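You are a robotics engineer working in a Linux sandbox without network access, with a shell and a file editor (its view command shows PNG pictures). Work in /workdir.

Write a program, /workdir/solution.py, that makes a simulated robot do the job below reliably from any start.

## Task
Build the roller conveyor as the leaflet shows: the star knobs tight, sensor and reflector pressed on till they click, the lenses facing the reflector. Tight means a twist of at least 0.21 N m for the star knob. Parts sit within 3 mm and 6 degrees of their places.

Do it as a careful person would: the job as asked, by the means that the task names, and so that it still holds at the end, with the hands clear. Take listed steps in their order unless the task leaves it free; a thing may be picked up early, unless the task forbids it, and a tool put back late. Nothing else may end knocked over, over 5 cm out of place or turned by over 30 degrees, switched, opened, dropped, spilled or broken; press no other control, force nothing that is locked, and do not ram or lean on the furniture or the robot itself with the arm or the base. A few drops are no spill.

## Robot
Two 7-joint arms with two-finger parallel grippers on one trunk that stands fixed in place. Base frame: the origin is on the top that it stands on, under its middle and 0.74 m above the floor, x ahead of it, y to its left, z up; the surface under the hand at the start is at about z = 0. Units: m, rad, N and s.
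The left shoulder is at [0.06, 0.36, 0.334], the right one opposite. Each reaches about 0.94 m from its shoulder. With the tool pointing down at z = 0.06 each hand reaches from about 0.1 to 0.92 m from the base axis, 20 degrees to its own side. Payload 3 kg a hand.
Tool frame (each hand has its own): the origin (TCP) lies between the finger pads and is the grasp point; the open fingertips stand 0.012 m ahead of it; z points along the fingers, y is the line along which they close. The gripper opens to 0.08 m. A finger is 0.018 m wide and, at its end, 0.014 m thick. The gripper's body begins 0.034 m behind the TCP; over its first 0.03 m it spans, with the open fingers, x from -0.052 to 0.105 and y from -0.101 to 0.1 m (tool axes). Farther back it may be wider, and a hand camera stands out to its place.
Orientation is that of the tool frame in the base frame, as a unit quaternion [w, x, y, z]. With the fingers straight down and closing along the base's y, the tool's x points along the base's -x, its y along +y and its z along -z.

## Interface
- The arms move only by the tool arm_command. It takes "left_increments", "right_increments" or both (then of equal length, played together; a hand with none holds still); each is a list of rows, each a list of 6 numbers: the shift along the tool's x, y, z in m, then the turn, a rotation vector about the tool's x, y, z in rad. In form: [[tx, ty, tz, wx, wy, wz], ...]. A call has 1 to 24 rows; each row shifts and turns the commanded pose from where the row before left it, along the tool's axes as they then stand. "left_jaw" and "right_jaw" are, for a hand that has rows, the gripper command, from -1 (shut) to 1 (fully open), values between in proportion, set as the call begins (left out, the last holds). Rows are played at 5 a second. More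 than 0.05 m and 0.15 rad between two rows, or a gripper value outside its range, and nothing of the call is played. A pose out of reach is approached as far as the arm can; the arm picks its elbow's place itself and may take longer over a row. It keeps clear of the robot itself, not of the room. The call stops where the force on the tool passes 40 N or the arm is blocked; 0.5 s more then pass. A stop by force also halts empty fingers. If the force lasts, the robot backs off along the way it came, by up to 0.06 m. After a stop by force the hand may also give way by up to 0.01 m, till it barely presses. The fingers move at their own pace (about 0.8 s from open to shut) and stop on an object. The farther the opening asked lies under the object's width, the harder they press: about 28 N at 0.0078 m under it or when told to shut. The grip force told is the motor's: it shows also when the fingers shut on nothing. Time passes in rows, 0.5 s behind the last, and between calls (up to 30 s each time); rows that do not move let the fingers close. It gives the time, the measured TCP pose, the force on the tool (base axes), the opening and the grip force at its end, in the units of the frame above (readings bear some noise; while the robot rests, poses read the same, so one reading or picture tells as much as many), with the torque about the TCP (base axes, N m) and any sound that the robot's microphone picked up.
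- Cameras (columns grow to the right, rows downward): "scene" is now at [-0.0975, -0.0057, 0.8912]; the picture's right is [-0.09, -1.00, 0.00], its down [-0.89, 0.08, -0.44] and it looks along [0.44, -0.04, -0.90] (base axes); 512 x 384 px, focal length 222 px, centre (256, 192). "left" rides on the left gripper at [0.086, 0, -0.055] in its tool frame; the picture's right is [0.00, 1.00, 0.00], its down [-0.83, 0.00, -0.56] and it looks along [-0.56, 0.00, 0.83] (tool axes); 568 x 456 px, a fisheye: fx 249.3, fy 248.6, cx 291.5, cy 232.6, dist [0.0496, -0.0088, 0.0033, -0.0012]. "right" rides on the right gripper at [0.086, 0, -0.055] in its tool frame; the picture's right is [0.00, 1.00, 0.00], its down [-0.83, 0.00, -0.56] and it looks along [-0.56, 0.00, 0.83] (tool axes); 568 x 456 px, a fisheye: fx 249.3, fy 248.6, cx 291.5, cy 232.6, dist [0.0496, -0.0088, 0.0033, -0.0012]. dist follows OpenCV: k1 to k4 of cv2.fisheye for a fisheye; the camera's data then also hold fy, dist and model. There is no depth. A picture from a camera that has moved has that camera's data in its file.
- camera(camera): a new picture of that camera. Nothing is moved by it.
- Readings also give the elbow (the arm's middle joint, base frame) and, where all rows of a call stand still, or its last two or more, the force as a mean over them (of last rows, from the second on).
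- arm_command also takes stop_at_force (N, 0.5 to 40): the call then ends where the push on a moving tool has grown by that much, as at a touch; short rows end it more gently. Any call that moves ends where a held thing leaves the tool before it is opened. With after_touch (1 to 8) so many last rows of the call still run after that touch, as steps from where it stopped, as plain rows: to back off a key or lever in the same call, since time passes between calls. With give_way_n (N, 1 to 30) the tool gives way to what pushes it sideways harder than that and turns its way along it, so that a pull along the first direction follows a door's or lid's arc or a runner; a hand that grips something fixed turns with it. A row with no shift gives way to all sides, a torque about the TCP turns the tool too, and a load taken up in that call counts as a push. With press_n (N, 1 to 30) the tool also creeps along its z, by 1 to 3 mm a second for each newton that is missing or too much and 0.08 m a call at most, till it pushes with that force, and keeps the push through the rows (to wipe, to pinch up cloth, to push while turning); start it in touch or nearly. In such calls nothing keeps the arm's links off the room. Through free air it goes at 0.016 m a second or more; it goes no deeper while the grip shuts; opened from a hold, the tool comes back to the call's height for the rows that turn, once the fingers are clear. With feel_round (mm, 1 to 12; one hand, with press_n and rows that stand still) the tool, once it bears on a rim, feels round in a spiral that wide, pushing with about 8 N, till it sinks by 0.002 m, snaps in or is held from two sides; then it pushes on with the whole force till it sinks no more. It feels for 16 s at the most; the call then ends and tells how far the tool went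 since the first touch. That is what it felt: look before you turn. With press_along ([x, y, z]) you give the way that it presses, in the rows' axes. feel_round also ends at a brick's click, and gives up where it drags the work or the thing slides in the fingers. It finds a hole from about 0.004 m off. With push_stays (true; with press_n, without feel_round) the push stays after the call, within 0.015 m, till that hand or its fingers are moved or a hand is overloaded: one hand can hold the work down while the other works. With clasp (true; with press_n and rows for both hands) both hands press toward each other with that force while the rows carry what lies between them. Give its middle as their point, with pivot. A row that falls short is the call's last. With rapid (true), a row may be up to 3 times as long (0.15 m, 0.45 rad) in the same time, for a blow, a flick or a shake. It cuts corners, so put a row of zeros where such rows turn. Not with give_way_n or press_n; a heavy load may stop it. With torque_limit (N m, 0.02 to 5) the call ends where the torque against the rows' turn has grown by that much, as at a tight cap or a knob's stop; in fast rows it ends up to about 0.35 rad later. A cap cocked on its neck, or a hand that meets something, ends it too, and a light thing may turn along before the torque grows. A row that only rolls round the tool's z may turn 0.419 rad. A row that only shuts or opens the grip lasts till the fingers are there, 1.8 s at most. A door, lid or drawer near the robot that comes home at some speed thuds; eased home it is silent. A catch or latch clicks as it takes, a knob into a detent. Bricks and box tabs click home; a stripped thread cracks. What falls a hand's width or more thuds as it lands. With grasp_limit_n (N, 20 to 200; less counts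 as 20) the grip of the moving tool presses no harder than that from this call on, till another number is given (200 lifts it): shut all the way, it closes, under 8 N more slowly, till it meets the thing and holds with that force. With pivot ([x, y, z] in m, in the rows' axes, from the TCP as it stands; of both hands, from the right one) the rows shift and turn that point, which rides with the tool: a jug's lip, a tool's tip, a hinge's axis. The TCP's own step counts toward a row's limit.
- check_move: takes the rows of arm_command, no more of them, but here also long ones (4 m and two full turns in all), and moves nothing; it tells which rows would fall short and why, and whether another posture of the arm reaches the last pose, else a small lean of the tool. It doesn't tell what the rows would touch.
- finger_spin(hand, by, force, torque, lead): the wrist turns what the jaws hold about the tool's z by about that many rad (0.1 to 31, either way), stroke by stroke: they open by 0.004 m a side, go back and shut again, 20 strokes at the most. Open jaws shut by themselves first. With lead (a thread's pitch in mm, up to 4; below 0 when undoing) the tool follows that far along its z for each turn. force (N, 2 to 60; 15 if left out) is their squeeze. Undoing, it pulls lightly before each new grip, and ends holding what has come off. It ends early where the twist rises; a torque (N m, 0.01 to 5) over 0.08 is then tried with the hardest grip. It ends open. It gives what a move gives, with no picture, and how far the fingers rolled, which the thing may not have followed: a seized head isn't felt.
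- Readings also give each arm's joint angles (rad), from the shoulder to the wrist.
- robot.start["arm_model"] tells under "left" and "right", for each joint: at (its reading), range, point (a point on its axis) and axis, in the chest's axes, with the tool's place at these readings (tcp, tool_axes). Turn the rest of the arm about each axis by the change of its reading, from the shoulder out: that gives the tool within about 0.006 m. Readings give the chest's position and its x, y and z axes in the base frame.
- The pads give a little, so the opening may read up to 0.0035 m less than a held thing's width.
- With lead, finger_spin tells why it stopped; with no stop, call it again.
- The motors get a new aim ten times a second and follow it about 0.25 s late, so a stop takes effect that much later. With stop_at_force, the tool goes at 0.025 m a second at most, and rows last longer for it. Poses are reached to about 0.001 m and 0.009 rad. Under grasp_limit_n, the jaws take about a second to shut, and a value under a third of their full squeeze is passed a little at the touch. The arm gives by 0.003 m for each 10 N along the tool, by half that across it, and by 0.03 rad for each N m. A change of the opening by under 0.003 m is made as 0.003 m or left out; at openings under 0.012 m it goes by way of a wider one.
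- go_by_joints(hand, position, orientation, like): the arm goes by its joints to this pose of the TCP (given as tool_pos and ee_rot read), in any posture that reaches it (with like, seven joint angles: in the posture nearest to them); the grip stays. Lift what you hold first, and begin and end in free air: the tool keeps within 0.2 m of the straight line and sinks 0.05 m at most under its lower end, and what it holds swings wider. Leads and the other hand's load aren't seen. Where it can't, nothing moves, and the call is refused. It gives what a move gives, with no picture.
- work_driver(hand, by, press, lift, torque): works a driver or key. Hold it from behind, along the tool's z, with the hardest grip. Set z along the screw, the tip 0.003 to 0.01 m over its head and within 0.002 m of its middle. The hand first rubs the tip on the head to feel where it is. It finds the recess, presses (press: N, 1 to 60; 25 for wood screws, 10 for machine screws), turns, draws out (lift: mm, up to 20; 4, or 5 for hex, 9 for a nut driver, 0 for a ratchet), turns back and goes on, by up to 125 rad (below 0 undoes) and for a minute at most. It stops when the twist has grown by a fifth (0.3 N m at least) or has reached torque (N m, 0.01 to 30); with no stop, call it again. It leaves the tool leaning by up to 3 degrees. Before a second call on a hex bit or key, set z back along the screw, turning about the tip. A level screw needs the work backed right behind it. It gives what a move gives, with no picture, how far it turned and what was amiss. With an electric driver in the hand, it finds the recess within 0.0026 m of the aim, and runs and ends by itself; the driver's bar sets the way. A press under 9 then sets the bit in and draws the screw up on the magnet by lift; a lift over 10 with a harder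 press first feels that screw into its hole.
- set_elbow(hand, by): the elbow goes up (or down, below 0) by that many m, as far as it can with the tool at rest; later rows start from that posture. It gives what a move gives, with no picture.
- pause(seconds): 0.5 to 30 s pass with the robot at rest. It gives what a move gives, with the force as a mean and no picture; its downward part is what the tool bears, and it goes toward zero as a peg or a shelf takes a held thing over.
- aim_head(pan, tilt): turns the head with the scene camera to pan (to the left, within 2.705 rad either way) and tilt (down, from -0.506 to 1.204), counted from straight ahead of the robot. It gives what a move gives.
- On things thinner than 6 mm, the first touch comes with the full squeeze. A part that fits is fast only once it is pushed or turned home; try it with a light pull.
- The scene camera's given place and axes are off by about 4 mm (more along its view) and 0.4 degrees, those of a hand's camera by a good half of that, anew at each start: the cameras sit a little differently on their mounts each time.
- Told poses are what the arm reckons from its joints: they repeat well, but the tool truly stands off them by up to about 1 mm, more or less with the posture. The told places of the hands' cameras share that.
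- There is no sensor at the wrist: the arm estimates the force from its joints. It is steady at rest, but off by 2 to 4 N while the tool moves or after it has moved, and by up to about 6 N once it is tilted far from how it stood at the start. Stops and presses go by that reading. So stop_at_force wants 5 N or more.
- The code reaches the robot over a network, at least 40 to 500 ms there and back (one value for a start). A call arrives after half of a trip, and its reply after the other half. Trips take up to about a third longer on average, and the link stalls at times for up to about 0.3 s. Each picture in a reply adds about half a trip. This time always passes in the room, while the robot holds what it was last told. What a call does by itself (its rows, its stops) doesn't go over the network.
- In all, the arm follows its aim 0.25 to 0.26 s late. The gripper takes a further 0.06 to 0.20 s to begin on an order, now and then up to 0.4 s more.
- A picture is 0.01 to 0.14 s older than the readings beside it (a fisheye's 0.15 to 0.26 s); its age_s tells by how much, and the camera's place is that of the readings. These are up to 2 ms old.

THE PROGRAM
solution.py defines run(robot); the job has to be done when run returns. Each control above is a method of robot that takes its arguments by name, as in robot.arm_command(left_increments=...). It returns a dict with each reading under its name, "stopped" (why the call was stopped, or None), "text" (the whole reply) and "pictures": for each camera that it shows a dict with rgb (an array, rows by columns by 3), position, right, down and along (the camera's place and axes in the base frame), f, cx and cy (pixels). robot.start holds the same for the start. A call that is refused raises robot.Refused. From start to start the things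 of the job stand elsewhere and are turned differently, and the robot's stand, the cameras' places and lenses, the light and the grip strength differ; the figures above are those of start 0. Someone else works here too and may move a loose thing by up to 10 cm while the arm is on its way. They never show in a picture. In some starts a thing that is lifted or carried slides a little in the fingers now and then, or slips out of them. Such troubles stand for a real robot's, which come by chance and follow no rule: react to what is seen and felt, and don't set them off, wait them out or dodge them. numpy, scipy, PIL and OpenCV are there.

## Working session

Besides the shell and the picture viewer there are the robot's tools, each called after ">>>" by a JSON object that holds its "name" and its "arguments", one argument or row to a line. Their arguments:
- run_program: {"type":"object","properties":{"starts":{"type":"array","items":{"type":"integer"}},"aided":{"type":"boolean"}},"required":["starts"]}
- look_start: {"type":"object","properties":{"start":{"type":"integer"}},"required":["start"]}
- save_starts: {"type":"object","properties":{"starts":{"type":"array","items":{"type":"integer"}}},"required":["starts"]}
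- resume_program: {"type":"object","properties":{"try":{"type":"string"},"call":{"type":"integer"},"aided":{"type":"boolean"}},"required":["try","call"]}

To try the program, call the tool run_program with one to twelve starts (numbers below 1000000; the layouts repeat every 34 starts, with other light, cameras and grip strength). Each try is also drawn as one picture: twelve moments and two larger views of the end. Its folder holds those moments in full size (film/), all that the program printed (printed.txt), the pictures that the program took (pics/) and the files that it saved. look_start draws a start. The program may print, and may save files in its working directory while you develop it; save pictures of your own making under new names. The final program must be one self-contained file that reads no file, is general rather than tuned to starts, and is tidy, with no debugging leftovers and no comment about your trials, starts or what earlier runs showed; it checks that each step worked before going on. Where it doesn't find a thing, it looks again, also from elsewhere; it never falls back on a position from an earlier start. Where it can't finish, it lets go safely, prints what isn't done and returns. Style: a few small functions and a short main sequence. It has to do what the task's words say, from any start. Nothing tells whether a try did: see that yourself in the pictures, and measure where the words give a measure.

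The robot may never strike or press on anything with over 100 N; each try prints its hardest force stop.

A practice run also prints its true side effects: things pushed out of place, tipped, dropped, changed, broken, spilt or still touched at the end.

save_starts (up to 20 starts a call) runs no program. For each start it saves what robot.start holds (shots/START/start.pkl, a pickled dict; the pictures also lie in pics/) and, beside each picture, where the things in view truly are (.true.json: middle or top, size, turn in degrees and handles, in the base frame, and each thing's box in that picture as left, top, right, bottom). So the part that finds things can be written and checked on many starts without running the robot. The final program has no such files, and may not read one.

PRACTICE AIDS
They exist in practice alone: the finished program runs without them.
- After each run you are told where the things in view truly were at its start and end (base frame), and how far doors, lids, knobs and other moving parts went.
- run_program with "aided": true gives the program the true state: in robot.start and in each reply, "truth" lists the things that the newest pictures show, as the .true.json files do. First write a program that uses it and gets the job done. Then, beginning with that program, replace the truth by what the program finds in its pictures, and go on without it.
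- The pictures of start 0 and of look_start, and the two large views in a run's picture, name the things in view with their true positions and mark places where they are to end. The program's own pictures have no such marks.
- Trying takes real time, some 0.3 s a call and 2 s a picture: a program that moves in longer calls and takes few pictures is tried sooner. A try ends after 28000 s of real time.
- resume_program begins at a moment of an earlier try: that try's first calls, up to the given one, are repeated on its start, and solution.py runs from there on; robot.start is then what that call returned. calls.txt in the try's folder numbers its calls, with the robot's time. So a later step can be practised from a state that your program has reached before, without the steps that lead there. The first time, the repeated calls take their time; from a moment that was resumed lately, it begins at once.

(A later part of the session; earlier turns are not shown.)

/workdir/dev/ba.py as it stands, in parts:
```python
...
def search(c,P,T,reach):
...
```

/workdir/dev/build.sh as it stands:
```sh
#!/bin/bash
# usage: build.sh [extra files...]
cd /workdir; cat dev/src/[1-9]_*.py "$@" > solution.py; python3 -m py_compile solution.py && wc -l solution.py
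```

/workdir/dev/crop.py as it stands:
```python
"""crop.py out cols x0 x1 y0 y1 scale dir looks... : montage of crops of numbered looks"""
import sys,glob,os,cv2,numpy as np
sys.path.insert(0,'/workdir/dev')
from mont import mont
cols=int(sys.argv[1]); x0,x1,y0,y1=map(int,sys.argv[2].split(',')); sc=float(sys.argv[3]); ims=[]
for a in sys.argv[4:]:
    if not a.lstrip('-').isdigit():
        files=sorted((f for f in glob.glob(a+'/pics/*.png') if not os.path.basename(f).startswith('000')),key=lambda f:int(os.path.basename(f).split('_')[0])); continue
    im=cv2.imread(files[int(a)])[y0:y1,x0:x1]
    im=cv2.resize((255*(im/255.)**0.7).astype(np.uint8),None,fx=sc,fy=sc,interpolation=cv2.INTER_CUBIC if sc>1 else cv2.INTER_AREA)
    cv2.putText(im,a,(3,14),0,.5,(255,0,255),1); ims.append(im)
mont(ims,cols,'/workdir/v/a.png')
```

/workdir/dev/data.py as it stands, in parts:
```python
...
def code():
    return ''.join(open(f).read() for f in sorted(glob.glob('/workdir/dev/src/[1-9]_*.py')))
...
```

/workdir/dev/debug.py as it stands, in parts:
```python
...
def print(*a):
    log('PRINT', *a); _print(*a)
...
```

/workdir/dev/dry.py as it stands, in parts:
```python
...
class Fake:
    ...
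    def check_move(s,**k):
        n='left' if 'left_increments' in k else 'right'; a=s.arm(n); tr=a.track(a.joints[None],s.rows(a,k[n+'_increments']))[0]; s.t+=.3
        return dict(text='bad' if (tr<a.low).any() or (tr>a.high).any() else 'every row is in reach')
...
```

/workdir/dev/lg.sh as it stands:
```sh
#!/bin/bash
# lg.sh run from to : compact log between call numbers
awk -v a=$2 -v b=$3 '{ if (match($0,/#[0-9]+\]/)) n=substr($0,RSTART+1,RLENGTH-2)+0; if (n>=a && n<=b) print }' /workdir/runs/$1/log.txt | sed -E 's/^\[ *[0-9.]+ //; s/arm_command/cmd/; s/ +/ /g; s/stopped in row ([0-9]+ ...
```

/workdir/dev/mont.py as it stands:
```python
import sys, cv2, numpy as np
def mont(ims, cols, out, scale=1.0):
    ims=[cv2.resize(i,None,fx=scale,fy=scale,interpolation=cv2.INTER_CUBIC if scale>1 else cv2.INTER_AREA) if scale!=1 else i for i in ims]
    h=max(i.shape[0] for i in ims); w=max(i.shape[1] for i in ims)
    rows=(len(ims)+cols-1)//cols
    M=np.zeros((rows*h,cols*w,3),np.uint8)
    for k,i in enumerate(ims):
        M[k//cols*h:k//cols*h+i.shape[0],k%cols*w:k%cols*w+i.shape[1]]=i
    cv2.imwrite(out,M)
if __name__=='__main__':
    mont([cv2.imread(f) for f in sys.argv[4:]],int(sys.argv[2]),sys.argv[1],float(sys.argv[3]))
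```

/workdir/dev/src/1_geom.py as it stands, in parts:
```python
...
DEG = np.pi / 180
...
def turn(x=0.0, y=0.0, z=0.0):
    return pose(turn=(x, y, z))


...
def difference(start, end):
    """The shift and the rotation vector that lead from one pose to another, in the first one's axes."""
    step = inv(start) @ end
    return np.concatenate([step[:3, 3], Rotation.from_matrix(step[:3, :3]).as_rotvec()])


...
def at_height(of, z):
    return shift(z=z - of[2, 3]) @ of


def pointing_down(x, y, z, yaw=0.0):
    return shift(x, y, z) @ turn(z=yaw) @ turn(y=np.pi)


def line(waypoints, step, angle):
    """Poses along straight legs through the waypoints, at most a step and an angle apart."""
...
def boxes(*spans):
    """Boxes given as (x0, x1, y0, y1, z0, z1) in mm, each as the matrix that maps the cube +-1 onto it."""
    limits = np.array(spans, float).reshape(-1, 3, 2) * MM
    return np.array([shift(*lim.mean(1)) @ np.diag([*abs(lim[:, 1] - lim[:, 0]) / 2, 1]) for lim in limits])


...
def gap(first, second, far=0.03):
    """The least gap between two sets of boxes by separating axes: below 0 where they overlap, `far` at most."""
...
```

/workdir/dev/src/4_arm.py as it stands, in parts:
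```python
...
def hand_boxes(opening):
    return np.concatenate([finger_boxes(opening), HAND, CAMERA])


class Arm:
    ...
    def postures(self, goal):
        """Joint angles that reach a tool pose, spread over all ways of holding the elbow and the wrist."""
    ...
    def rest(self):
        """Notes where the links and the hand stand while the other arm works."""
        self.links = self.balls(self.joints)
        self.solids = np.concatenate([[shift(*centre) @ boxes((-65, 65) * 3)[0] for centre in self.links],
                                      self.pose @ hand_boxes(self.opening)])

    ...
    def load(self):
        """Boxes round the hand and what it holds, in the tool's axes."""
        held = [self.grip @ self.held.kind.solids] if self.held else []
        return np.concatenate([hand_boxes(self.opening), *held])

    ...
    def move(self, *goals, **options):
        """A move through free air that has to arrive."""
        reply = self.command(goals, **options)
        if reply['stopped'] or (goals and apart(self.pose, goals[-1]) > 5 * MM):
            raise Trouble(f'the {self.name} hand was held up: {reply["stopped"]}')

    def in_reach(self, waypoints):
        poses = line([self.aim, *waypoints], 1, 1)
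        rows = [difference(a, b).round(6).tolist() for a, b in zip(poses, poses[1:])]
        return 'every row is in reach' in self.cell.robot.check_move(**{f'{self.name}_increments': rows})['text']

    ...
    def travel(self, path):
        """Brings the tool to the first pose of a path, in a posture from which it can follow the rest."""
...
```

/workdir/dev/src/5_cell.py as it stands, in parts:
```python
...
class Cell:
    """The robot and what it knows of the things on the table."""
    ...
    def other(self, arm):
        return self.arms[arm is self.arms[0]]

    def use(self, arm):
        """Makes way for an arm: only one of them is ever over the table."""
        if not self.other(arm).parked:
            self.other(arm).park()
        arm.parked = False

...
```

```bash
cd /workdir; grep -n "PRINT" runs/019_start25/log.txt | cut -c1-100; n=$(grep "PRINT star knob 1" runs/019_start25/log.txt | head -1 | sed -E 's/.*#([0-9]+)\].*/\1/'); dev/lg.sh 019_start25 $((n-72)) $((n+3)) 150 | grep -v "^#[0-9]*\] look"
```

```text
258:[ 322.4 #186] PRINT far side guide: the side guide is no longer where it was
442:[ 625.4 #344] PRINT star knob 1: the left hand was held up: None
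486:[ 705.4 #381] PRINT star knob 1: the left hand was held up: stopped in row 1 (left hand): the fo
539:[ 812.7 #431] PRINT star knob 1: the left hand was held up: stopped in row 1 (left hand): the fo
590:[ 916.7 #478] PRINT star knob 1: the left hand was held up: stopped in row 1 (left hand): the fo
612:[ 945.3 #502] PRINT Stopped: gave up on the star knob 1. Not done: star knob 1, star knob 2, sta
#272] cmd left 4  [ 269.1 -231.9 72.1] F [ 0.1 0.9 -0.5] T -0.11 w 0.0275 
#273] fit star knob [76] [ 0.27 0.41 -0.01][ 0. -0. 0.01] 0.47 ERR [0.8 1.5 1.1] yaw -0.6 tilt 0.7/0
#273] fit star knob [76] [0.21 0.22 0.04][ 0.71 -1.61 0.19] 0.51 ERR [0.8 1.3 1.1] yaw -0.4 tilt 2.2/0
#275] cmd left 7  [ 268.8 -232.3 200. ] F [ 0.6 0.5 -1.4] T 0.0 w 0.0275 
#276] go_by_joints left 0 {hand: left} [483.2 189.4 199.7] F [-0.7 1.2 -0.2] T -0.04 w 0.0275 
#278] cmd left 5  [483.5 190.6 125.2] F [-0.9 0.1 -0.8] T -0.08 w 0.0275 
#279] fit star knob [77] [0.02 0.07 0. ][ 0. -0. -0.03] 0.49 ERR [1. 0.6 1.2] yaw -0.0 tilt 0.2/1
#279] fit star knob [77] [0.06 0.11 0.15][ 0.54 -1.03 0.07] 0.52 ERR [1.1 0.6 1.3] yaw 0.1 tilt 1.0/1
#279] fit frame [77] [ 0.52 -0.78 -0.17][-0.1 0.03 0.13] 0.64 
#280] cmd left 2 {saf: 10} [482.9 190. 112.5] F [-0.7 -0.1 -0.3] T -0.08 w 0.0275 
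#281] fit star knob [78] [0.04 0.08 0. ][ 0. -0. -0.01] 0.47 ERR [0.4 0.6 0.5] yaw -0.0 tilt 0.2/1
#281] fit star knob [78] [0.11 0.15 0.19][ 0.41 -1.16 0.06] 0.48 ERR [0.4 0.7 0.7] yaw 0.0 tilt 1.1/1
#281] fit frame [78] [ 0.27 -0.72 -0.04][-0.02 0.03 -0.04] 0.80 
#282] cmd left 9 {saf: 8} [483.8 189.7 107.3] F [-0.7 0. 1. ] T 0.1 w 0.0275 STOP6 touch 
#283] cmd left 2 {press_n: 8, feel_round: 2.5} [482.4 189.5 104.5] F [-0.3 -0.3 -0.3] T -0.03 w 0.0275 STOP2 it sank and bears again, or is held from 
#284] cmd left 1  [482.4 189.5 104.5] F [-3.2 -0.2 0.6] T -0.03 w 0.0275 
#285] cmd left 4  [482.7 190.5 104.4] F [-4.9 3.4 1.9] T 0.09 w 0.0278 
#286] cmd left 8 {torque_limit: 0.38, press_n: 6} [481.9 188.9 104. ] F [-7.8 -0.1 7.2] T -0.04 w 0.0275 
#287] cmd left 1 {left_jaw: 0.0} [481.8 188.9 103.9] F [ 0.7 0.5 -1. ] T -0.02 w 0.0397 
#288] cmd left 1  [484.8 190.3 102.8] F [-0.3 0.5 0.3] T 0.05 w 0.0397 
#289] cmd left 8  [484.8 190.6 102.6] F [ 0.6 0.5 -1.2] T 0.06 w 0.0397 
#290] cmd left 1 {left_jaw: -1.0} [483.5 191.7 102.3] F [-3.1 4.2 0. ] T -0.05 w 0.0275 
#291] cmd left 8 {torque_limit: 0.38, press_n: 6} [481.3 187.7 102. ] F [-13.4 -7.3 7.5] T 0.18 w 0.0275 
#292] cmd left 1 {left_jaw: 0.0} [481.3 187.7 102. ] F [-0.1 0.3 -0.7] T 0.11 w 0.0394 
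#293] cmd left 1  [486. 192.4 101.7] F [-0.3 0.2 -1.6] T 0.16 w 0.0394 
#294] cmd left 8  [486.4 192.3 102.4] F [ 0.5 1.3 -0.2] T 0.12 w 0.0394 
#295] cmd left 1 {left_jaw: -1.0} [484.6 193.2 101.8] F [-5.6 3.1 -0.1] T -0.12 w 0.0304 
#296] cmd left 8 {torque_limit: 0.38} [482.3 189.6 101.5] F [-13.2 -6.4 0.6] T 0.05 w 0.0282 
#297] cmd left 1 {left_jaw: 0.0} [482.5 189.8 101.6] F [-0.8 0.1 -0.1] T 0.05 w 0.0397 
#298] cmd left 1  [486.4 192.5 104.5] F [ 0.3 0.7 -1.5] T -0.07 w 0.0397 
#299] cmd left 8  [486.7 192.3 104.8] F [0.7 1.4 0.2] T -0.03 w 0.0397 
#300] cmd left 1 {left_jaw: -1.0} [484.8 193.9 104. ] F [-5.3 5.6 0. ] T -0.03 w 0.0291 
#301] cmd left 8 {torque_limit: 0.38} [483.8 187.5 103.7] F [-5.3 3.2 0.1] T 0.01 w 0.0275 STOP7 the force on the tool passed its limit at 40 N (the r
#302] cmd left 1 {left_jaw: 0.0} [484.8 186.5 103.8] F [-1.2 0.9 -1.3] T -0.05 w 0.0406 {stops so far: 1, the hardest at 40 N}
#303] cmd left 1  [483. 189.2 103.7] F [-1. 0.7 -1.3] T -0.05 w 0.0406 {stops so far: 1, the hardest at 40 N}
#304] cmd left 6  [483.2 189.6 103.5] F [-0.1 0.3 0. ] T 0.14 w 0.0406 {stops so far: 1, the hardest at 40 N}
#305] cmd left 1 {left_jaw: -1.0} [482.6 190.1 103.4] F [-1.7 2.3 0. ] T -0.17 w 0.0275 {stops so far: 1, the hardest at 40 N}
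#306] cmd left 24 {torque_limit: 0.38} [482.7 189.6 103.1] F [ 0.3 0.9 -0.7] T -0.07 w 0.0272 {stops so far: 1, the hardest at 40 N}
#307] cmd left 16 {torque_limit: 0.38} [482.3 189.3 102.9] F [-3.4 0.5 -0.3] T -0.02 w 0.0272 {stops so far: 1, the hardest at 40 N}
#308] cmd left 1 {left_jaw: 0.0} [483.4 189.5 103.9] F [-0.5 0.7 -0.4] T -0.11 w 0.0403 {stops so far: 1, the hardest at 40 N}
#309] cmd left 1  [483. 189.4 102.7] F [ 0.1 0.8 -0.4] T -0.29 w 0.0403 {stops so far: 1, the hardest at 40 N}
#310] cmd left 8  [482.9 189.6 102.2] F [-0.5 2.2 -1.2] T -0.15 w 0.0403 {stops so far: 1, the hardest at 40 N}
#311] cmd left 1 {left_jaw: -1.0} [482.6 190. 102.4] F [-2.8 3.6 -0.2] T -0.01 w 0.0275 {stops so far: 1, the hardest at 40 N}
#312] cmd left 8 {torque_limit: 0.38} [482.1 189.3 101.8] F [-3.3 0.8 0.1] T -0.08 w 0.0275 {stops so far: 1, the hardest at 40 N}
#313] cmd left 1 {left_jaw: 0.0} [483.2 189.3 103. ] F [-1.3 0.5 -0.5] T 0.1 w 0.0406 {stops so far: 1, the hardest at 40 N}
#314] cmd left 1  [483.2 189.3 103. ] F [-1.2 0.7 -1.1] T -0.15 w 0.0406 {stops so far: 1, the hardest at 40 N}
#315] cmd left 8  [483.4 189.5 102.7] F [ 0.3 -0.2 -0.1] T 0.18 w 0.0406 {stops so far: 1, the hardest at 40 N}
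#316] cmd left 1 {left_jaw: -1.0} [482.7 189.8 102.5] F [-3. 1.9 -0.1] T -0.03 w 0.0272 {stops so far: 1, the hardest at 40 N}
#317] cmd left 8 {torque_limit: 0.38} [481.9 189.4 102.1] F [-1.8 -0.5 -1.2] T 0.02 w 0.0272 {stops so far: 1, the hardest at 40 N}
#318] cmd left 1 {left_jaw: 0.0} [483.2 189.5 103.1] F [-0.1 0.9 -1.6] T 0.05 w 0.0403 {stops so far: 1, the hardest at 40 N}
#319] cmd left 1  [483. 189.2 101.9] F [ 0.2 0.9 -1.5] T 0.0 w 0.0403 {stops so far: 1, the hardest at 40 N}
#320] cmd left 8  [483.3 189.6 102.3] F [-0.5 0.9 -0.8] T -0.01 w 0.0403 {stops so far: 1, the hardest at 40 N}
#321] cmd left 1 {left_jaw: -1.0} [482.9 190.2 102. ] F [-2.9 2.8 -0.3] T 0.08 w 0.0272 {stops so far: 1, the hardest at 40 N}
#322] cmd left 8 {torque_limit: 0.38} [482.1 189. 101.5] F [-2. 0.9 -0.4] T 0.02 w 0.0272 {stops so far: 1, the hardest at 40 N}
#323] cmd left 1 {left_jaw: 0.0} [482.1 189. 101.5] F [-0.4 1.4 -1.1] T -0.01 w 0.0403 {stops so far: 1, the hardest at 40 N}
#324] cmd left 1  [483.6 190.2 101.6] F [-1.5 0.3 -1. ] T -0.18 w 0.0403 {stops so far: 1, the hardest at 40 N}
#325] cmd left 8  [483.8 190.2 101.6] F [ 0. 0. -0.9] T 0.13 w 0.0403 {stops so far: 1, the hardest at 40 N}
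#326] cmd left 1 {left_jaw: -1.0} [482.8 190.6 101.6] F [-1.5 1.6 -0.5] T -0.03 w 0.0272 {stops so far: 1, the hardest at 40 N}
#327] cmd left 8 {torque_limit: 0.38} [481.8 188.8 100.9] F [-6.9 -0.4 0.9] T 0.08 w 0.0272 {stops so far: 1, the hardest at 40 N}
#328] cmd left 1 {left_jaw: 0.0} [481.8 188.8 100.9] F [-0.8 2.2 -1.3] T 0.12 w 0.0403 {stops so far: 1, the hardest at 40 N}
#329] cmd left 1  [483.8 189.7 101.2] F [ 0.6 0.9 -1.1] T 0.01 w 0.0403 {stops so far: 1, the hardest at 40 N}
#330] cmd left 8  [484.1 189.5 101. ] F [ 0. 0.6 -1. ] T -0.09 w 0.0403 {stops so far: 1, the hardest at 40 N}
#331] cmd left 1 {left_jaw: -1.0} [482.5 190.3 100.5] F [-4.4 3.2 -0.2] T 0.0 w 0.0275 {stops so far: 1, the hardest at 40 N}
#332] cmd left 8 {torque_limit: 0.38} [481.9 189. 99.9] F [-5.2 -1.8 -0.3] T -0.24 w 0.0275 {stops so far: 1, the hardest at 40 N}
#333] cmd left 1 {left_jaw: 0.0} [482. 188.9 99.9] F [ 0.2 0.8 -0.3] T -0.16 w 0.0406 {stops so far: 1, the hardest at 40 N}
#334] cmd left 1  [484.8 190. 102. ] F [-0.6 1.1 -0.7] T 0.01 w 0.0406 {stops so far: 1, the hardest at 40 N}
#335] cmd left 8  [484.6 190.9 101.2] F [-0.9 1.8 -1.1] T -0.02 w 0.0406 {stops so far: 1, the hardest at 40 N}
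#336] cmd left 1 {left_jaw: -1.0} [483.5 191.8 101.2] F [-5.1 4.3 0.4] T 0.14 w 0.0272 {stops so far: 1, the hardest at 40 N}
#337] cmd left 8 {torque_limit: 0.38} [481.2 187.6 100.7] F [-9.4 -5.6 -0.5] T 0.07 w 0.0272 {stops so far: 1, the hardest at 40 N}
#338] cmd left 1 {left_jaw: 0.0} [481.2 187.6 100.8] F [ 0.9 1.7 -0.6] T -0.05 w 0.0403 {stops so far: 1, the hardest at 40 N}
#339] cmd left 1  [486.2 192.8 100.4] F [-0.2 1.1 -0.8] T 0.05 w 0.0403 {stops so far: 1, the hardest at 40 N}
#340] cmd left 8  [486.5 192.7 100.8] F [-0.5 0.3 -1.1] T -0.19 w 0.0403 {stops so far: 1, the hardest at 40 N}
#341] cmd left 1 {left_jaw: -1.0} [484.8 193.9 100.2] F [-5. 4. 0.9] T 0.05 w 0.0304 {stops so far: 1, the hardest at 40 N}
#342] cmd left 8 {torque_limit: 0.38} [481.8 189.5 99.5] F [-10.1 -5.8 0.9] T 0.02 w 0.0275 {stops so far: 1, the hardest at 40 N}
#343] cmd left 1 {left_jaw: 0.0} [481.8 189.4 99.5] F [ 1. 0.8 -0.7] T -0.11 w 0.0403 {stops so far: 1, the hardest at 40 N}
#344] cmd left 1  [487.6 192.7 101. ] F [-0.9 -0.1 -1.1] T 0.07 w 0.0403 {stops so far: 1, the hardest at 40 N}
#344] PRINT star knob 1: the left hand was held up: None
#345] cmd left 1 {left_jaw: 0.20750000000000002} [487.5 192.6 101.1] F [-1. -0.1 -1. ] T 0.08 w 0.0483 {stops so far: 1, the hardest at 40 N}
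#346] cmd left 2  [487. 192.9 149. ] F [-0.2 1.3 -1.5] T -0.01 w 0.0483 {stops so far: 1, the hardest at 40 N}
```

```bash
cat /tmp/dry0.txt | cut -c1-700
```

```text
0 ok sim627s real55s calls310 push0 guide[237 -37] r yaw-83 tilt[9 0] off[-15.  14.] slide[0 0] room6.2 3s | guide[165   5] l yaw94 tilt[  0 -30] off[70. 14.] slide[0 0] room7.6 2s | !!near side guide: the left arm finds no way to [0.3 0.  0.1] | setdown[200  10] | knob[ 330 -260] l yaw-120 tilt[0 0] off[ 0. 18.] slide[-14 -14] room2.8 8s | knob[315 162] l yaw120 tilt[13  0] off[ 0. 10.] slide[0 0] room1.8 4s | reflector[176 260] r yaw170 tilt[  0 -30] off[ 0. 18.] slide[0 0] room5.2 0s | !!end stop: no hand gets at the end stop | !!end stop: no hand gets at the end stop | !!end stop: no hand gets at the end stop | !!end stop: no hand gets at the end stop | !!Stopped: gave up on the end stop
1 ok sim600s real45s calls294 push0 guide[265  42] r yaw89 tilt[-9  0] off[15. 14.] slide[0 0] room5.6 2s | knob[349 266] l yaw100 tilt[9 0] off[ 0. 14.] slide[0 0] room5.2 4s | range[  0. 120.] | sensor[ 192 -267] l yaw-36 tilt[-13  30] off[ 0. 18.] slide[0 0] room4.7 0s | reflector[306 388] l yaw10 tilt[ 0 30] off[ 0. 18.] slide[0 0] room21.1 1s
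2 ok sim711s real69s calls344 push0 knob[ 388 -153] r yaw-38 tilt[0 0] off[ 0. 10.] slide[0 0] room1.9 2s | setdown[ 380 -320] | guide[260  77] r yaw91 tilt[-9  0] off[15. 14.] slide[0 0] room6.2 2s | knob[178 308] r yaw-180 tilt[  0 -30] off[ 0. 10.] slide[0 0] room6.6 8s | setdown[ 320 -290] | knob[321 257] r yaw-82 tilt[  0 -20] off[ 0. 14.] slide[7 7] room3.0 5s | setdown[200 160]
3 ok sim632s real41s calls308 push0 guide[266  26] r yaw96 tilt[-9  0] off[15. 14.] slide[-7  7] room4.9 2s | knob[195 333] r yaw153 tilt[  0 -30] off[ 0. 10.] slide[0 0] room6.6 5s | setdown[ 290 -290] | range[  0. 120.]
4 ok sim623s real36s calls309 push0 setdown[560 490] | guide[234  79] r yaw92 tilt[-5  0] off[15. 14.] slide[0 0] room4.0 2s
5 ok sim606s real50s calls298 push0 guide[275 -70] l yaw-88 tilt[9 0] off[-15.  14.] slide[0 0] room4.0 2s | sensor[ 281 -403] r yaw-14 tilt[ 0 30] off[ 0. 18.] slide[0 0] room21.1 1s | reflector[214 283] r yaw7 tilt[ 0 30] off[ 0. 18.] slide[0 0] room7.1 1s | !!end stop: no hand gets at the end stop | !!end stop: no hand gets at the end stop | !!end stop: no hand gets at the end stop | !!end stop: no hand gets at the end stop | !!Stopped: gave up on the end stop. Not done: end stop.
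6 ok sim595s real69s calls292 push0 guide[261 156] r yaw84 tilt[-9  0] off[15. 14.] slide[0 0] room6.2 3s | LIMIT left [483.  289.  153.2][-155.9   90.    -0. ] | knob[ 251 -130] r yaw-136 tilt[0 0] off[ 0. 10.] slide[0 0] room9.5 12s | knob[266 427] r yaw3 tilt[5 0] off[ 0. 10.] slide[0 0] room6.5 11s | knob[307 351] r yaw134 tilt[5 0] off[ 0. 18.] slide[ 0 10] room2.7 5s | reflector[231 512] l yaw30 tilt[ 0 45] off[ 0. 18.] slide[0 0] room21.2 1s | stop[147  -8] l yaw87 tilt[ 13 -20] off[-35.  21.] slide[0 0] room3.2 2s
7 ok sim71s real18s calls30 push0 !!drive roller: no hand gets at the star knob | !!drive roller: no hand gets at the star knob | !!drive roller: no hand gets at the star knob | !!drive roller: no hand gets at the star knob | !!Stopped: gave up on the drive roller. Not done: drive roller, steel roller 1, steel roller 2, steel roller 3, steel roller 4, steel roller 5, steel roller 6, far side guide, near side guide, star knob 1, star knob 2, star knob 3, star knob 4, light sensor, reflector, end stop.
8 ok sim587s real66s calls288 push0 guide[261  47] r yaw-90 tilt[9 0] off[-15.  14.] slide[0 0] room6.2 3s | knob[274 262] r yaw-30 tilt[0 0] off[ 0. 14.] slide[0 0] room5.5 16s | knob[ 307 -153] r yaw12 tilt[0 0] off[ 0. 18.] slide[-7  7] room3.0 4s | range[-120.    0.] | reflector[287 433] l yaw27 tilt[ 0 30] off[ 0. 18.] slide[0 0] room21.1 2s
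9 ok sim673s real53s calls329 push25 knob[381  39] l yaw143 tilt[0 0] off[ 0. 18.] slide[0 0] room1.6 3s | setdown[380 460] | guide[286 -30] l yaw86 tilt[-13   0] off[70. 14.] slide[-14  14] room3.0 4s | sensor[ 279 -443] r yaw-36 tilt[ 0 30] off[ 0. 18.] slide[0 0] room21.1 1s | reflector[188 271] r yaw-30 tilt[ 0 45] off[ 0. 18.] slide[0 0] room5.3 1s
10 ok sim665s real52s calls318 push10 guide[221  -3] l yaw-91 tilt[5 0] off[-15.  14.] slide[0 0] room5.2 3s | guide[283  71] r yaw84 tilt[-9  0] off[50. 14.] slide[-20   0] room3.3 4s | knob[ 380 -165] r yaw132 tilt[-5  0] off[ 0. 18.] slide[0 0] room7.2 7s | knob[187 291] r yaw-177 tilt[  0 -30] off[ 0. 10.] slide[0 0] room6.6 6s | setdown[ 560 -290] | reflector[252 439] l yaw8 tilt[ 0 45] off[ 0. 18.] slide[0 0] room21.2 1s
11 ok sim616s real70s calls300 push0 guide[167 145] r yaw-110 tilt[  0 -10] off[-15.  14.] slide[0 0] room9.1 13s | guide[279 169] r yaw90 tilt[-9  0] off[15. 14.] slide[0 0] room3.4 5s | range[-120.    0.] | range[-120.    0.] | reflector[219 492] l yaw25 tilt[ 0 45] off[ 0. 18.] slide[0 0] room21.2 1s
12 ok sim608s real48s calls293 push0 guide[248 -28] l yaw90 tilt[-9  0] off[15. 14.] slide[0 0] room6.2 2s | stop[ 210 -308] l yaw-108 tilt[ -9 -20] off[35. 21.] slide[0 0] room5.2 2s
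13 ok sim622s real55s calls300 push15 guide[270  73] r yaw84 tilt[-9  0] off[15. 14.] slide[-7  7] room4.8 4s | reflector[250 409] l yaw-18 tilt[ 0 45] off[ 0. 18.] slide[0 0] room21.2 2s
14 ok sim617s real54s calls298 push0 guide[214  56] r yaw94 tilt[-5  0] off[15. 14.] slide[0 0] room5.7 6s | guide[272  35] r yaw87 tilt[-9  0] off[15. 14.] slide[0 0] room4.5 2s | sensor[ 313 -290] r yaw-34 tilt[ 0 30] off[ 0. 18.] slide[0 0] room21.1 3s
15 ok sim614s real61s calls293 push0 guide[243  53] r yaw-98 tilt[9 0] off[-15.  14.] slide[0 0] room6.2 3s | range[  0. 120.] | reflector[297 382] l yaw-1 tilt[ 0 30] off[ 0. 18.] slide[0 0] room21.1 1s
16 ok sim604s real44s calls293 push0 guide[238  92] r yaw90 tilt[-9  0] off[15. 14.] slide[0 0] room6.2 2s | knob[ 381 -177] r yaw96 tilt[-5  0] off[ 0. 14.] slide[0 0] room7.7 2s | reflector[261 406] l yaw18 tilt[ 0 45] off[ 0. 18.] slide[0 0] room21.2 2s | stop[ 230 -269] l yaw105 tilt[ 13 -10] off[-35.  21.] slide[0 0] room4.4 2s
17 ok sim527s real56s calls263 push0 guide[223  57] r yaw91 tilt[-5  0] off[15. 14.] slide[0 0] room5.0 3s | guide[284 -73] r yaw-86 tilt[13  0] off[-70.  14.] slide[-14  14] room4.4 4s | knob[ 334 -338] r yaw-102 tilt[-5  0] off[ 0. 10.] slide[0 0] room6.5 12s | sensor[ 279 -422] r yaw-1 tilt[ 0 30] off[ 0. 18.] slide[0 0] room21.1 1s | !!light sensor: the left arm finds no way to [0.4 0.7 0.4] | !!light sensor: the left arm finds no way to [0.4 0.7 0.4] | !!light sensor: the left arm finds no way to [0.4 0.7 0.4] | !!light sensor: the left arm finds no way to [0.4 0.7 0.4] | !!Stopped: gave up on the light sensor. Not done: light sensor, reflector, end stop. | LINK -0.020 [ 240.8 -384.1  2
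18 ok sim605s real80s calls292 push0 guide[257  33] r yaw-94 tilt[9 0] off[-15.  14.] slide[0 0] room6.2 2s | LIMIT left [ 352.9 -253.1  380. ][-28.8 177.7   0. ] | reflector[240 423] l yaw-28 tilt[ 0 45] off[ 0. 18.] slide[0 0] room21.2 2s | !!reflector: the right arm finds no way to [ 0.4 -0.7  0.4] | reflector[240 423] l yaw-28 tilt[ 0 45] off[ 0. 18.] slide[0 0] room21.2 2s | !!reflector: the right arm finds no way to [ 0.4 -0.7  0.4] | reflector[240 423] l yaw-28 tilt[ 0 45] off[ 0. 18.] slide[0 0] room21.2 2s | !!reflector: the right arm finds no way to [ 0.4 -0.7  0.4] | reflector[240 423] l yaw-28 tilt[ 0 45] off[ 0. 18.] slide[0 0] room21.2 4s | !!reflector: the right arm finds no w
19 ok sim617s real47s calls293 push0 guide[269  28] r yaw90 tilt[-9  0] off[15. 14.] slide[0 0] room4.9 2s | LIMIT left [483.  189.  153.2][155.9 -90.   -0. ] | sensor[ 325 -298] r yaw-27 tilt[ 0 30] off[ 0. 18.] slide[0 0] room21.1 1s
20 ok sim618s real58s calls299 push10 guide[271  20] r yaw93 tilt[-9  0] off[15. 14.] slide[0 0] room4.4 2s | LIMIT left [483.  189.  153.2][-155.9   90.    -0. ] | knob[ 307 -165] r yaw32 tilt[0 0] off[ 0. 18.] slide[-7  7] room3.0 6s | reflector[259 362] l yaw17 tilt[ 0 45] off[ 0. 18.] slide[0 0] room21.2 2s
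21 ok sim634s real48s calls300 push0 guide[261  28] r yaw-90 tilt[9 0] off[-15.  14.] slide[0 0] room6.2 3s | LIMIT left [483.  189.  103.8][-155.9   90.    -0. ] | LIMIT left [483.  189.  103.8][-155.9   90.    -0. ] | LIMIT left [483.  189.  103.8][-155.9  -90.    -0. ] | LIMIT left [483.  189.  103.2][-155.9   90.    -0. ] | LIMIT left [483.  189.  103.2][-155.9   90.    -0. ] | LIMIT left [483.  189.  103.2][-155.9  -90.    -0. ] | LIMIT left [483.  189.  103.2][-155.9   90.    -0. ] | LIMIT left [483.  189.  103.2][-155.9   90.    -0. ] | LIMIT left [483.  189.  103.2][-155.9   90.    -0. ] | LIMIT left [483.  189.  103.2][-155.9   90.    -0. ] | LIMIT left [483.  189.  103.2][-20.9 178
22 ok sim616s real55s calls303 push0 guide[275  43] r yaw88 tilt[-9  0] off[15. 14.] slide[0 0] room4.0 2s | sensor[ 312 -347] r yaw-12 tilt[ 0 30] off[ 0. 18.] slide[0 0] room21.1 1s
23 ok sim117s real8s calls57 push0 !!drive roller: there is no free spot for the star knob | !!drive roller: there is no free spot for the star knob | !!drive roller: there is no free spot for the star knob | !!drive roller: there is no free spot for the star knob | !!Stopped: gave up on the drive roller. Not done: drive roller, steel roller 1, steel roller 2, steel roller 3, steel roller 4, steel roller 5, steel roller 6, far side guide, near side guide, star knob 1, star knob 2, star knob 3, star knob 4, light sensor, reflector, end stop.
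24 ok sim694s real53s calls330 push0 guide[280  69] r yaw87 tilt[-9  0] off[15. 14.] slide[-7  7] room3.2 3s | knob[185 328] r yaw174 tilt[  0 -30] off[ 0. 10.] slide[0 0] room6.6 4s | setdown[ 350 -260] | sensor[ 233 -310] r yaw10 tilt[ 0 45] off[ 0. 18.] slide[0 0] room17.6 1s
25 ok sim463s real51s calls226 push0 guide[252  21] r yaw-89 tilt[9 0] off[-15.  14.] slide[0 0] room6.2 2s | !!star knob 4: no hand gets at the star knob | !!star knob 4: no hand gets at the star knob | !!star knob 4: no hand gets at the star knob | !!star knob 4: no hand gets at the star knob | !!Stopped: gave up on the star knob 4. Not done: star knob 4, light sensor, reflector, end stop.
26 ok sim464s real45s calls230 push0 guide[249  19] l yaw82 tilt[-9  0] off[15. 14.] slide[0 0] room6.2 3s | guide[163  14] l yaw101 tilt[  5 -20] off[70. 12.] slide[0 0] room3.9 4s | range[-120.    0.] | !!star knob 4: no loose star knob is to be seen | !!star knob 4: no loose star knob is to be seen | !!star knob 4: no loose star knob is to be seen | !!star knob 4: no loose star knob is to be seen | !!Stopped: gave up on the star knob 4. Not done: star knob 4, light sensor, reflector, end stop.
27 ok sim562s real42s calls274 push0 roller[513 295] l yaw84 tilt[0 0] off[0. 4.] slide[0 0] room2.0 0s | guide[264 -57] r yaw-89 tilt[9 0] off[-15.  14.] slide[0 0] room5.7 2s | range[  0. 120.] | !!light sensor: the front of the light sensor is not to be seen | !!light sensor: the left arm finds no way to [ 0.3 -0.4  0.1] | !!light sensor: the left arm finds no way to [ 0.3 -0.4  0.1] | !!light sensor: the left arm finds no way to [ 0.3 -0.4  0.1] | !!Stopped: gave up on the light sensor. Not done: light sensor, reflector, end stop.
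28 ok sim574s real44s calls278 push0 guide[256  68] r yaw-92 tilt[9 0] off[-15.  14.] slide[0 0] room6.2 2s | range[-120.    0.] | !!light sensor: the left arm finds no way to [ 0.1 -0.1  0.1] | !!light sensor: no hand gets at the light sensor | !!light sensor: no hand gets at the light sensor | !!light sensor: no hand gets at the light sensor | !!Stopped: gave up on the light sensor. Not done: light sensor, reflector, end stop.
29 ok sim609s real53s calls299 push0 setdown[ 290 -380] | guide[284  69] r yaw85 tilt[-9  0] off[70. 14.] slide[-14  14] room3.3 4s | reflector[297 375] l yaw-19 tilt[ 0 30] off[ 0. 18.] slide[0 0] room21.1 1s
30 ok sim467s real78s calls237 push0 guide[274  35] r yaw88 tilt[-9  0] off[15. 14.] slide[0 0] room4.1 3s | knob[347 259] l yaw73 tilt[ 0 30] off[ 0. 14.] slide[0 0] room6.9 10s | setdown[290 400] | !!star knob 4: no hand gets at the star knob | !!star knob 4: no hand gets at the star knob | !!star knob 4: no hand gets at the star knob | !!star knob 4: no hand gets at the star knob | !!Stopped: gave up on the star knob 4. Not done: star knob 4, light sensor, reflector, end stop.
31 ok sim474s real75s calls232 push0 guide[282  17] l yaw86 tilt[-13   0] off[30. 14.] slide[0 0] room4.2 4s | !!star knob 4: no hand gets at the star knob | !!star knob 4: no hand gets at the star knob | !!star knob 4: no hand gets at the star knob | !!star knob 4: no hand gets at the star knob | !!Stopped: gave up on the star knob 4. Not done: star knob 4, light sensor, reflector, end stop.
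32 ok sim655s real57s calls314 push0 guide[261 -84] l yaw-84 tilt[9 0] off[-15.  14.] slide[0 0] room6.2 2s | sensor[ 293 -390] r yaw15 tilt[ 0 30] off[ 0. 18.] slide[0 0] room21.1 1s | reflector[160 226] r yaw165 tilt[ -5 -20] off[ 0. 18.] slide[0 0] room6.6 1s | stop[ 234 -328] r yaw-86 tilt[-12  45] off[-35.  14.] slide[0 0] room2.8 2s | setdown[ 260 -380]
33 ok sim680s real76s calls326 push0 guide[239  57] r yaw-95 tilt[9 0] off[-15.  14.] slide[0 0] room6.2 5s | guide[172 -20] r yaw-97 tilt[ -5 -10] off[-70.  12.] slide[0 0] room4.7 3s | !!near side guide: the right arm finds no way to [ 0.3 -0.   0.1] | setdown[200 -20] | reflector[279 433] l yaw-24 tilt[ 0 45] off[ 0. 18.] slide[0 0] room20.1 3s
```

```bash
cd /workdir
cat runs/019_start*/calls.txt | grep -o "stopped in.*" | sed -E 's/[0-9.]+/N/g; s/(left|right) hand/H/' | sort | uniq -c | cut -c1-330; cat runs/019_start*/log.txt | grep -o "stopped in.*" | sed -E 's/[0-9.]+/N/g; s/(left|right) hand/H/; s/\{.*//' | sort | uniq -c | cut -c1-330; grep -h "not in reach" runs/019*/log.txt | wc -l; ls runs/015_start5; cut -c1-260 runs/015_start5/log.txt | head -20
```

```text
      3 stopped in row N (H): it sank and bears again, or is held from two sides; the commanded pose is now the measured one 
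     46 stopped in row N (H): the force on the tool changed by as much as was asked 
      8 stopped in row N (H): the force on the tool changed by as much as was asked; the commanded pose now lies on the row's line, as far along as the tool got
      2 stopped in row N (H): the force on the tool passed its limit at N N (the readings are from after the stop); the commanded pose is now the measured one
      4 stopped in row N (H): the force on the tool passed its limit at N N (the readings are from after the stop); the commanded pose is now the measured one 
      3 stopped in row N (H): the held thing left the tool; the commanded pose is now the measured one
      3 stopped in row N (H): the held thing left the tool; the commanded pose is now the measured one 
10
calls.txt
cm.pkl
film
film.png
log.txt
pics
printed.txt
shots.pkl
snaps.pkl
solution.py
state.pkl
[   2.0 #1] arm_command left 7 {} [419.6 420.  379.6] F [ 1.7  1.1 -0.3] T -0.02 w 0.0799  
[   4.0 #2] arm_command right 7 {} [ 419.  -420.3  379.8] F [0.7 0.6 1.2] T -0.03 w 0.0799  
[   7.1 #4] arm_command left 11 {} [250.  659.7 361. ] F [0.6 1.  0. ] T -0.01 w 0.0799  
[  11.9 #6] arm_command right 20 {} [380.7 100.2 219.1] F [1.4 0.3 0.6] T 0.01 w 0.0799  
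[  11.9 #6] right 0.17 0.1 -0.7 hand -6 link 104 spare -0.43 OK
[  11.9 #6] right 0.17 0.1 0 hand 17 link 104 spare 0.25 OK
[  11.9 #6] right 0.17 0.1 0.7 hand -14 link 103 spare 0.55 OK
[  11.9 #6] right 0.17 0.22 -0.7 hand -17 link 104 spare -0.36 right hand would fall short: row 1, 2 (row 1: the arm would meet the other arm; short by 0.044 m and 0.122 rad; no clear posture reaches the last pose from here; it does with the tool turned by [0.
[  11.9 #6] right 0.17 0.22 0 hand 18 link 103 spare 0.30 right hand would fall short: row 1, 2 (row 1: the arm would meet the other arm; short by 0.012 m and 0.0 rad; another posture of the arm reaches the last pose)
[  11.9 #6] right 0.17 0.22 0.7 hand -21 link 101 spare 0.88 right hand would fall short: row 1, 2 (row 1: the arm would meet the other arm; short by 0.047 m and 0.14 rad; no clear posture reaches the last pose from here; it does with the tool turned by [0.401
[  11.9 #6] right 0.17 0.3 -0.7 hand -53 link 58 spare -0.32 right hand would fall short: row 1, 2 (row 1: the arm would meet the other arm; short by 0.074 m and 0.192 rad; no clear posture reaches the last pose from here)
[  11.9 #6] right 0.17 0.3 0 hand -28 link 59 spare 0.34 right hand would fall short: row 1, 2 (row 1: the arm would meet the other arm; short by 0.077 m and 0.0 rad; no clear posture reaches the last pose from here)
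[  11.9 #6] right 0.17 0.3 0.7 hand -43 link 60 spare 0.81 right hand would fall short: row 1, 2 (row 1: the arm would meet the other arm; short by 0.044 m and 0.105 rad; no clear posture reaches the last pose from here)
[  11.9 #6] right 0.17 0.38 -0.7 hand -43 link 46 spare -0.26 right hand would fall short: row 1, 2 (row 1: the arm would meet the other arm; short by 0.108 m and 0.209 rad; no clear posture reaches the last pose from here)
[  11.9 #6] right 0.17 0.38 0 hand -68 link 48 spare 0.41 right hand would fall short: row 1, 2 (row 1: the arm would meet the other arm; short by 0.107 m and 0.0 rad; no clear posture reaches the last pose from here)
[  11.9 #6] right 0.17 0.38 0.7 hand -53 link 49 spare 0.59 right hand would fall short: row 1, 2 (row 1: the arm would meet the other arm; short by 0.088 m and 0.175 rad; no clear posture reaches the last pose from here)
[  11.9 #6] right 0.21 0.1 -0.7 hand 27 link 119 spare -0.32 OK
[  11.9 #6] right 0.21 0.1 0 hand 30 link 118 spare 0.36 OK
[  11.9 #6] right 0.21 0.1 0.7 hand 17 link 118 spare 0.59 OK
[  11.9 #6] right 0.21 0.22 -0.7 hand -3 link 103 spare -0.28 right hand would fall short: row 1, 2 (row 1: the arm would meet the other arm; short by 0.008 m and 0.035 rad; no clear posture reaches the last pose from here; it does with the tool turned by [-0.
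```

```bash
cd /workdir; python3 dev/crop.py 2 0,568,0,456 1.5 runs/019_start25 0 5
```

```text
(no output)
```

View /workdir/v/a.png

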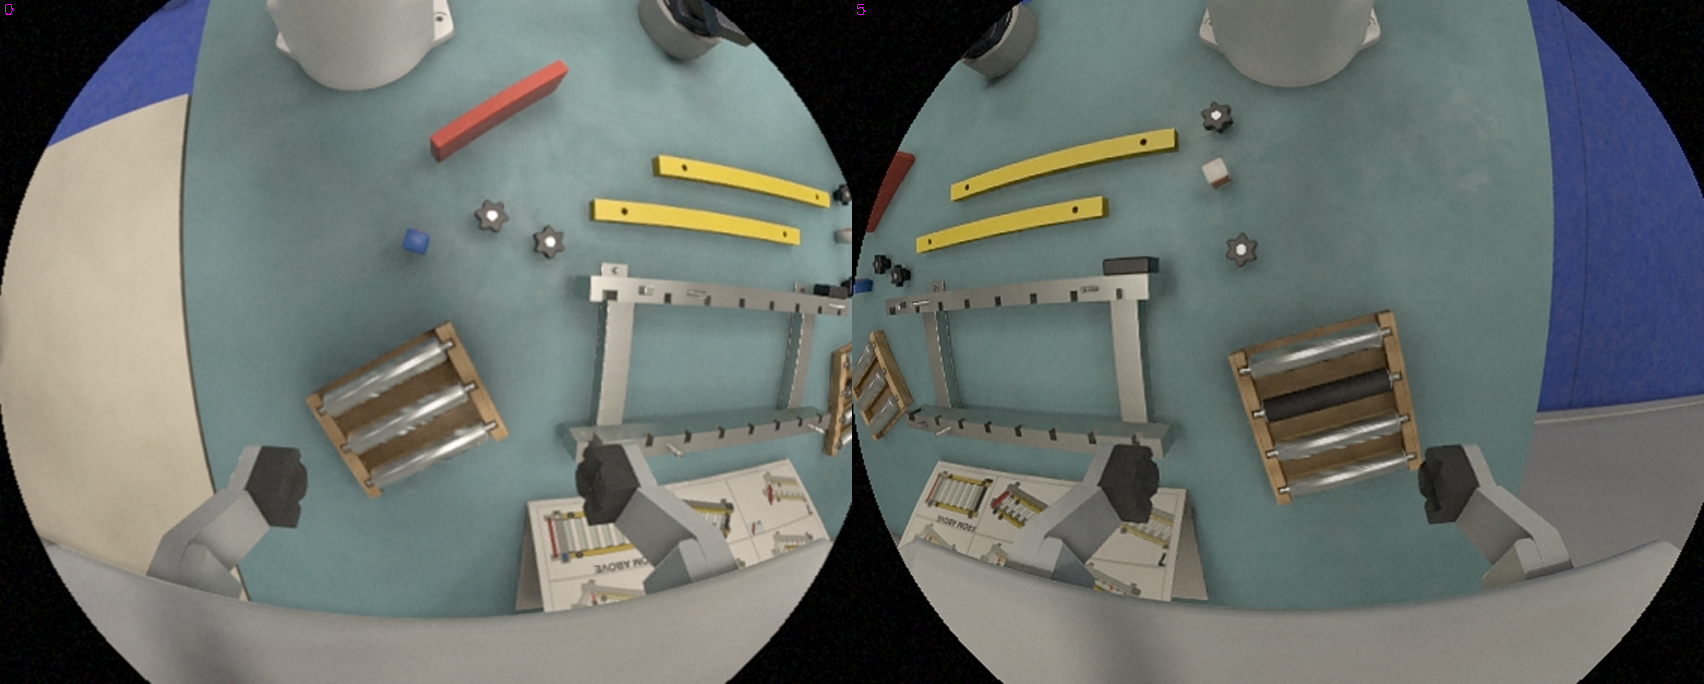

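```bash
cd /workdir; cat > /tmp/m.py <<'E'

def run(robot):
    cell = Cell(robot)
    for arm in cell.arms:
        arm.move(at_height(arm.aim, 0.38), pointing_down(0.42, arm.side * 0.42, 0.38))
        arm.rest()
    L, R = cell.arms
    rng = np.random.default_rng(1); out = []
    for arm in (R, L):
        cell.use(arm)
        arm.travel([pointing_down(0.36, 0.36 if arm is L else 0.12, 0.2)])
        n = 0
        while n < 450:
            P = pointing_down(rng.uniform(0.14, 0.28), rng.uniform(0.15, 0.5), rng.uniform(0.02, 0.12), rng.uniform(-np.pi, np.pi)) @ turn(y=rng.uniform(-35, 50) * DEG) @ turn(x=rng.uniform(-20, 20) * DEG)
            q = arm.postures(P)
            if len(q) < 3 or gap(P @ hand_boxes(0.04), boxes((-20, 110, 310, 410, 0, 400))) < 0: continue
            n += 1
            poses = line([arm.aim, P], 1, 1)
            rows = [difference(a, b).round(6).tolist() for a, b in zip(poses, poses[1:])]
            t = robot.check_move(**{f'{arm.name}_increments': rows})['text']
            out.append(dict(arm=arm.name, P=P, text=t, q=q, start=arm.joints, aim=arm.aim, other=cell.other(arm).joints))
    pickle.dump((out, robot.start['arm_model']), open('cm.pkl', 'wb'))
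E
dev/build.sh /tmp/m.py dev/debug.py
```

```text
1464 solution.py
```

>>> {"name": "run_program", "arguments": {
  "starts": [8]
}}

```text
start 8: the program ran to its end; ended at 266 s after 913 calls; force stops 0; side effects: none; picture: runs/020_start8/film.png
truly, at the start (base frame, m): drive roller middle [0.514, 0.389, 0.02], turned -105.0 degrees; steel roller middle [0.47, 0.401, 0.02], turned -105.0 degrees; steel roller middle [0.559, 0.378, 0.02], turned -105.0 degrees; steel roller middle [0.603, 0.366, 0.02], turned -105.0 degrees; steel roller middle [0.483, -0.258, 0.02], turned -120.0 degrees; steel roller middle [0.523, -0.281, 0.02], turned -120.0 degrees; steel roller middle [0.563, -0.304, 0.02], turned -120.0 degrees; side guide middle [0.191, 0.095, 0.008], turned -77.0 degrees; side guide middle [0.261, 0.047, 0.008], turned -90.0 degrees; end stop middle [0.212, -0.228, 0.023], turned -3.0 degrees; star knob middle [0.346, 0.339, 0.012], turned -113.0 degrees; star knob middle [0.307, -0.153, 0.012], turned -88.0 degrees; star knob middle [0.274, 0.262, 0.012], turned -90.0 degrees; star knob middle [0.395, -0.197, 0.012], turned -94.0 degrees; light sensor middle [0.397, -0.347, 0.018], turned -116.0 degrees; reflector middle [0.287, 0.433, 0.018], turned -63.0 degrees
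truly, at the end (base frame, m): drive roller middle [0.514, 0.389, 0.02], turned -105.0 degrees; steel roller middle [0.47, 0.401, 0.02], turned -105.0 degrees; steel roller middle [0.559, 0.378, 0.02], turned -105.0 degrees; steel roller middle [0.603, 0.366, 0.02], turned -105.0 degrees; steel roller middle [0.483, -0.258, 0.02], turned -120.0 degrees; steel roller middle [0.523, -0.281, 0.02], turned -120.0 degrees; steel roller middle [0.563, -0.304, 0.02], turned -120.0 degrees; side guide middle [0.191, 0.095, 0.008], turned -77.0 degrees; side guide middle [0.261, 0.047, 0.008], turned -90.0 degrees; end stop middle [0.212, -0.228, 0.023], turned -3.0 degrees; star knob middle [0.346, 0.339, 0.012], turned -113.0 degrees; star knob middle [0.307, -0.153, 0.012], turned -88.0 degrees; star knob middle [0.274, 0.262, 0.012], turned -90.0 degrees; star knob middle [0.395, -0.197, 0.012], turned -94.0 degrees; light sensor middle [0.397, -0.347, 0.018], turned -116.0 degrees; reflector middle [0.287, 0.433, 0.018], turned -63.0 degrees
```

```bash
cd /workdir; cat > /tmp/a.py <<'E'
import sys,re,collections; sys.path.insert(0,'dev')
from data import *
exec(code())
out,_=pickle.load(open('runs/020_start8/cm.pkl','rb'))
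C=collections.Counter()
for o in out:
    t=o['text']; why=re.search(r'row \d+: ([^;]*);',t); 
    o['why']=why.group(1) if why else 'OK'
    o['ok']='every row is in reach' in t or 'another posture of the arm reaches' in t
    C[o['arm'],re.sub(r'[\d.]+','N',o['why']),o['ok']]+=1
for k,v in sorted(C.items()): print(k,v)
pickle.dump(out,open('/tmp/cm.pkl','wb'))
print([o['text'] for o in out if o['arm']=='left' and not o['ok']][0][:400])
E
python3 /tmp/a.py
```

```text
('left', 'OK', True) 129
('left', 'joint N at its end (N is at the shoulder)', False) 9
('left', 'joint N at its end (N is at the shoulder)', True) 11
('left', 'joint N, N at its end (N is at the shoulder)', False) 5
('left', 'joint N, N at its end (N is at the shoulder)', True) 13
('left', "the arm would meet the robot's body", False) 116
('left', "the arm would meet the robot's body", True) 167
('right', 'OK', True) 211
('right', 'joint N at its end (N is at the shoulder)', True) 3
('right', 'joint N, N at its end (N is at the shoulder)', True) 1
('right', 'the arm would meet the other arm', False) 99
('right', 'the arm would meet the other arm', True) 38
('right', "the arm would meet the robot's body", False) 58
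('right', "the arm would meet the robot's body", True) 40
left hand would fall short: row 2 (row 2: the arm would meet the robot's body; short by 0.115 m and 0.524 rad; no clear posture reaches the last pose from here; it does with the tool turned by [0.175, 0.384, -0.314] rad about the base axes)
```

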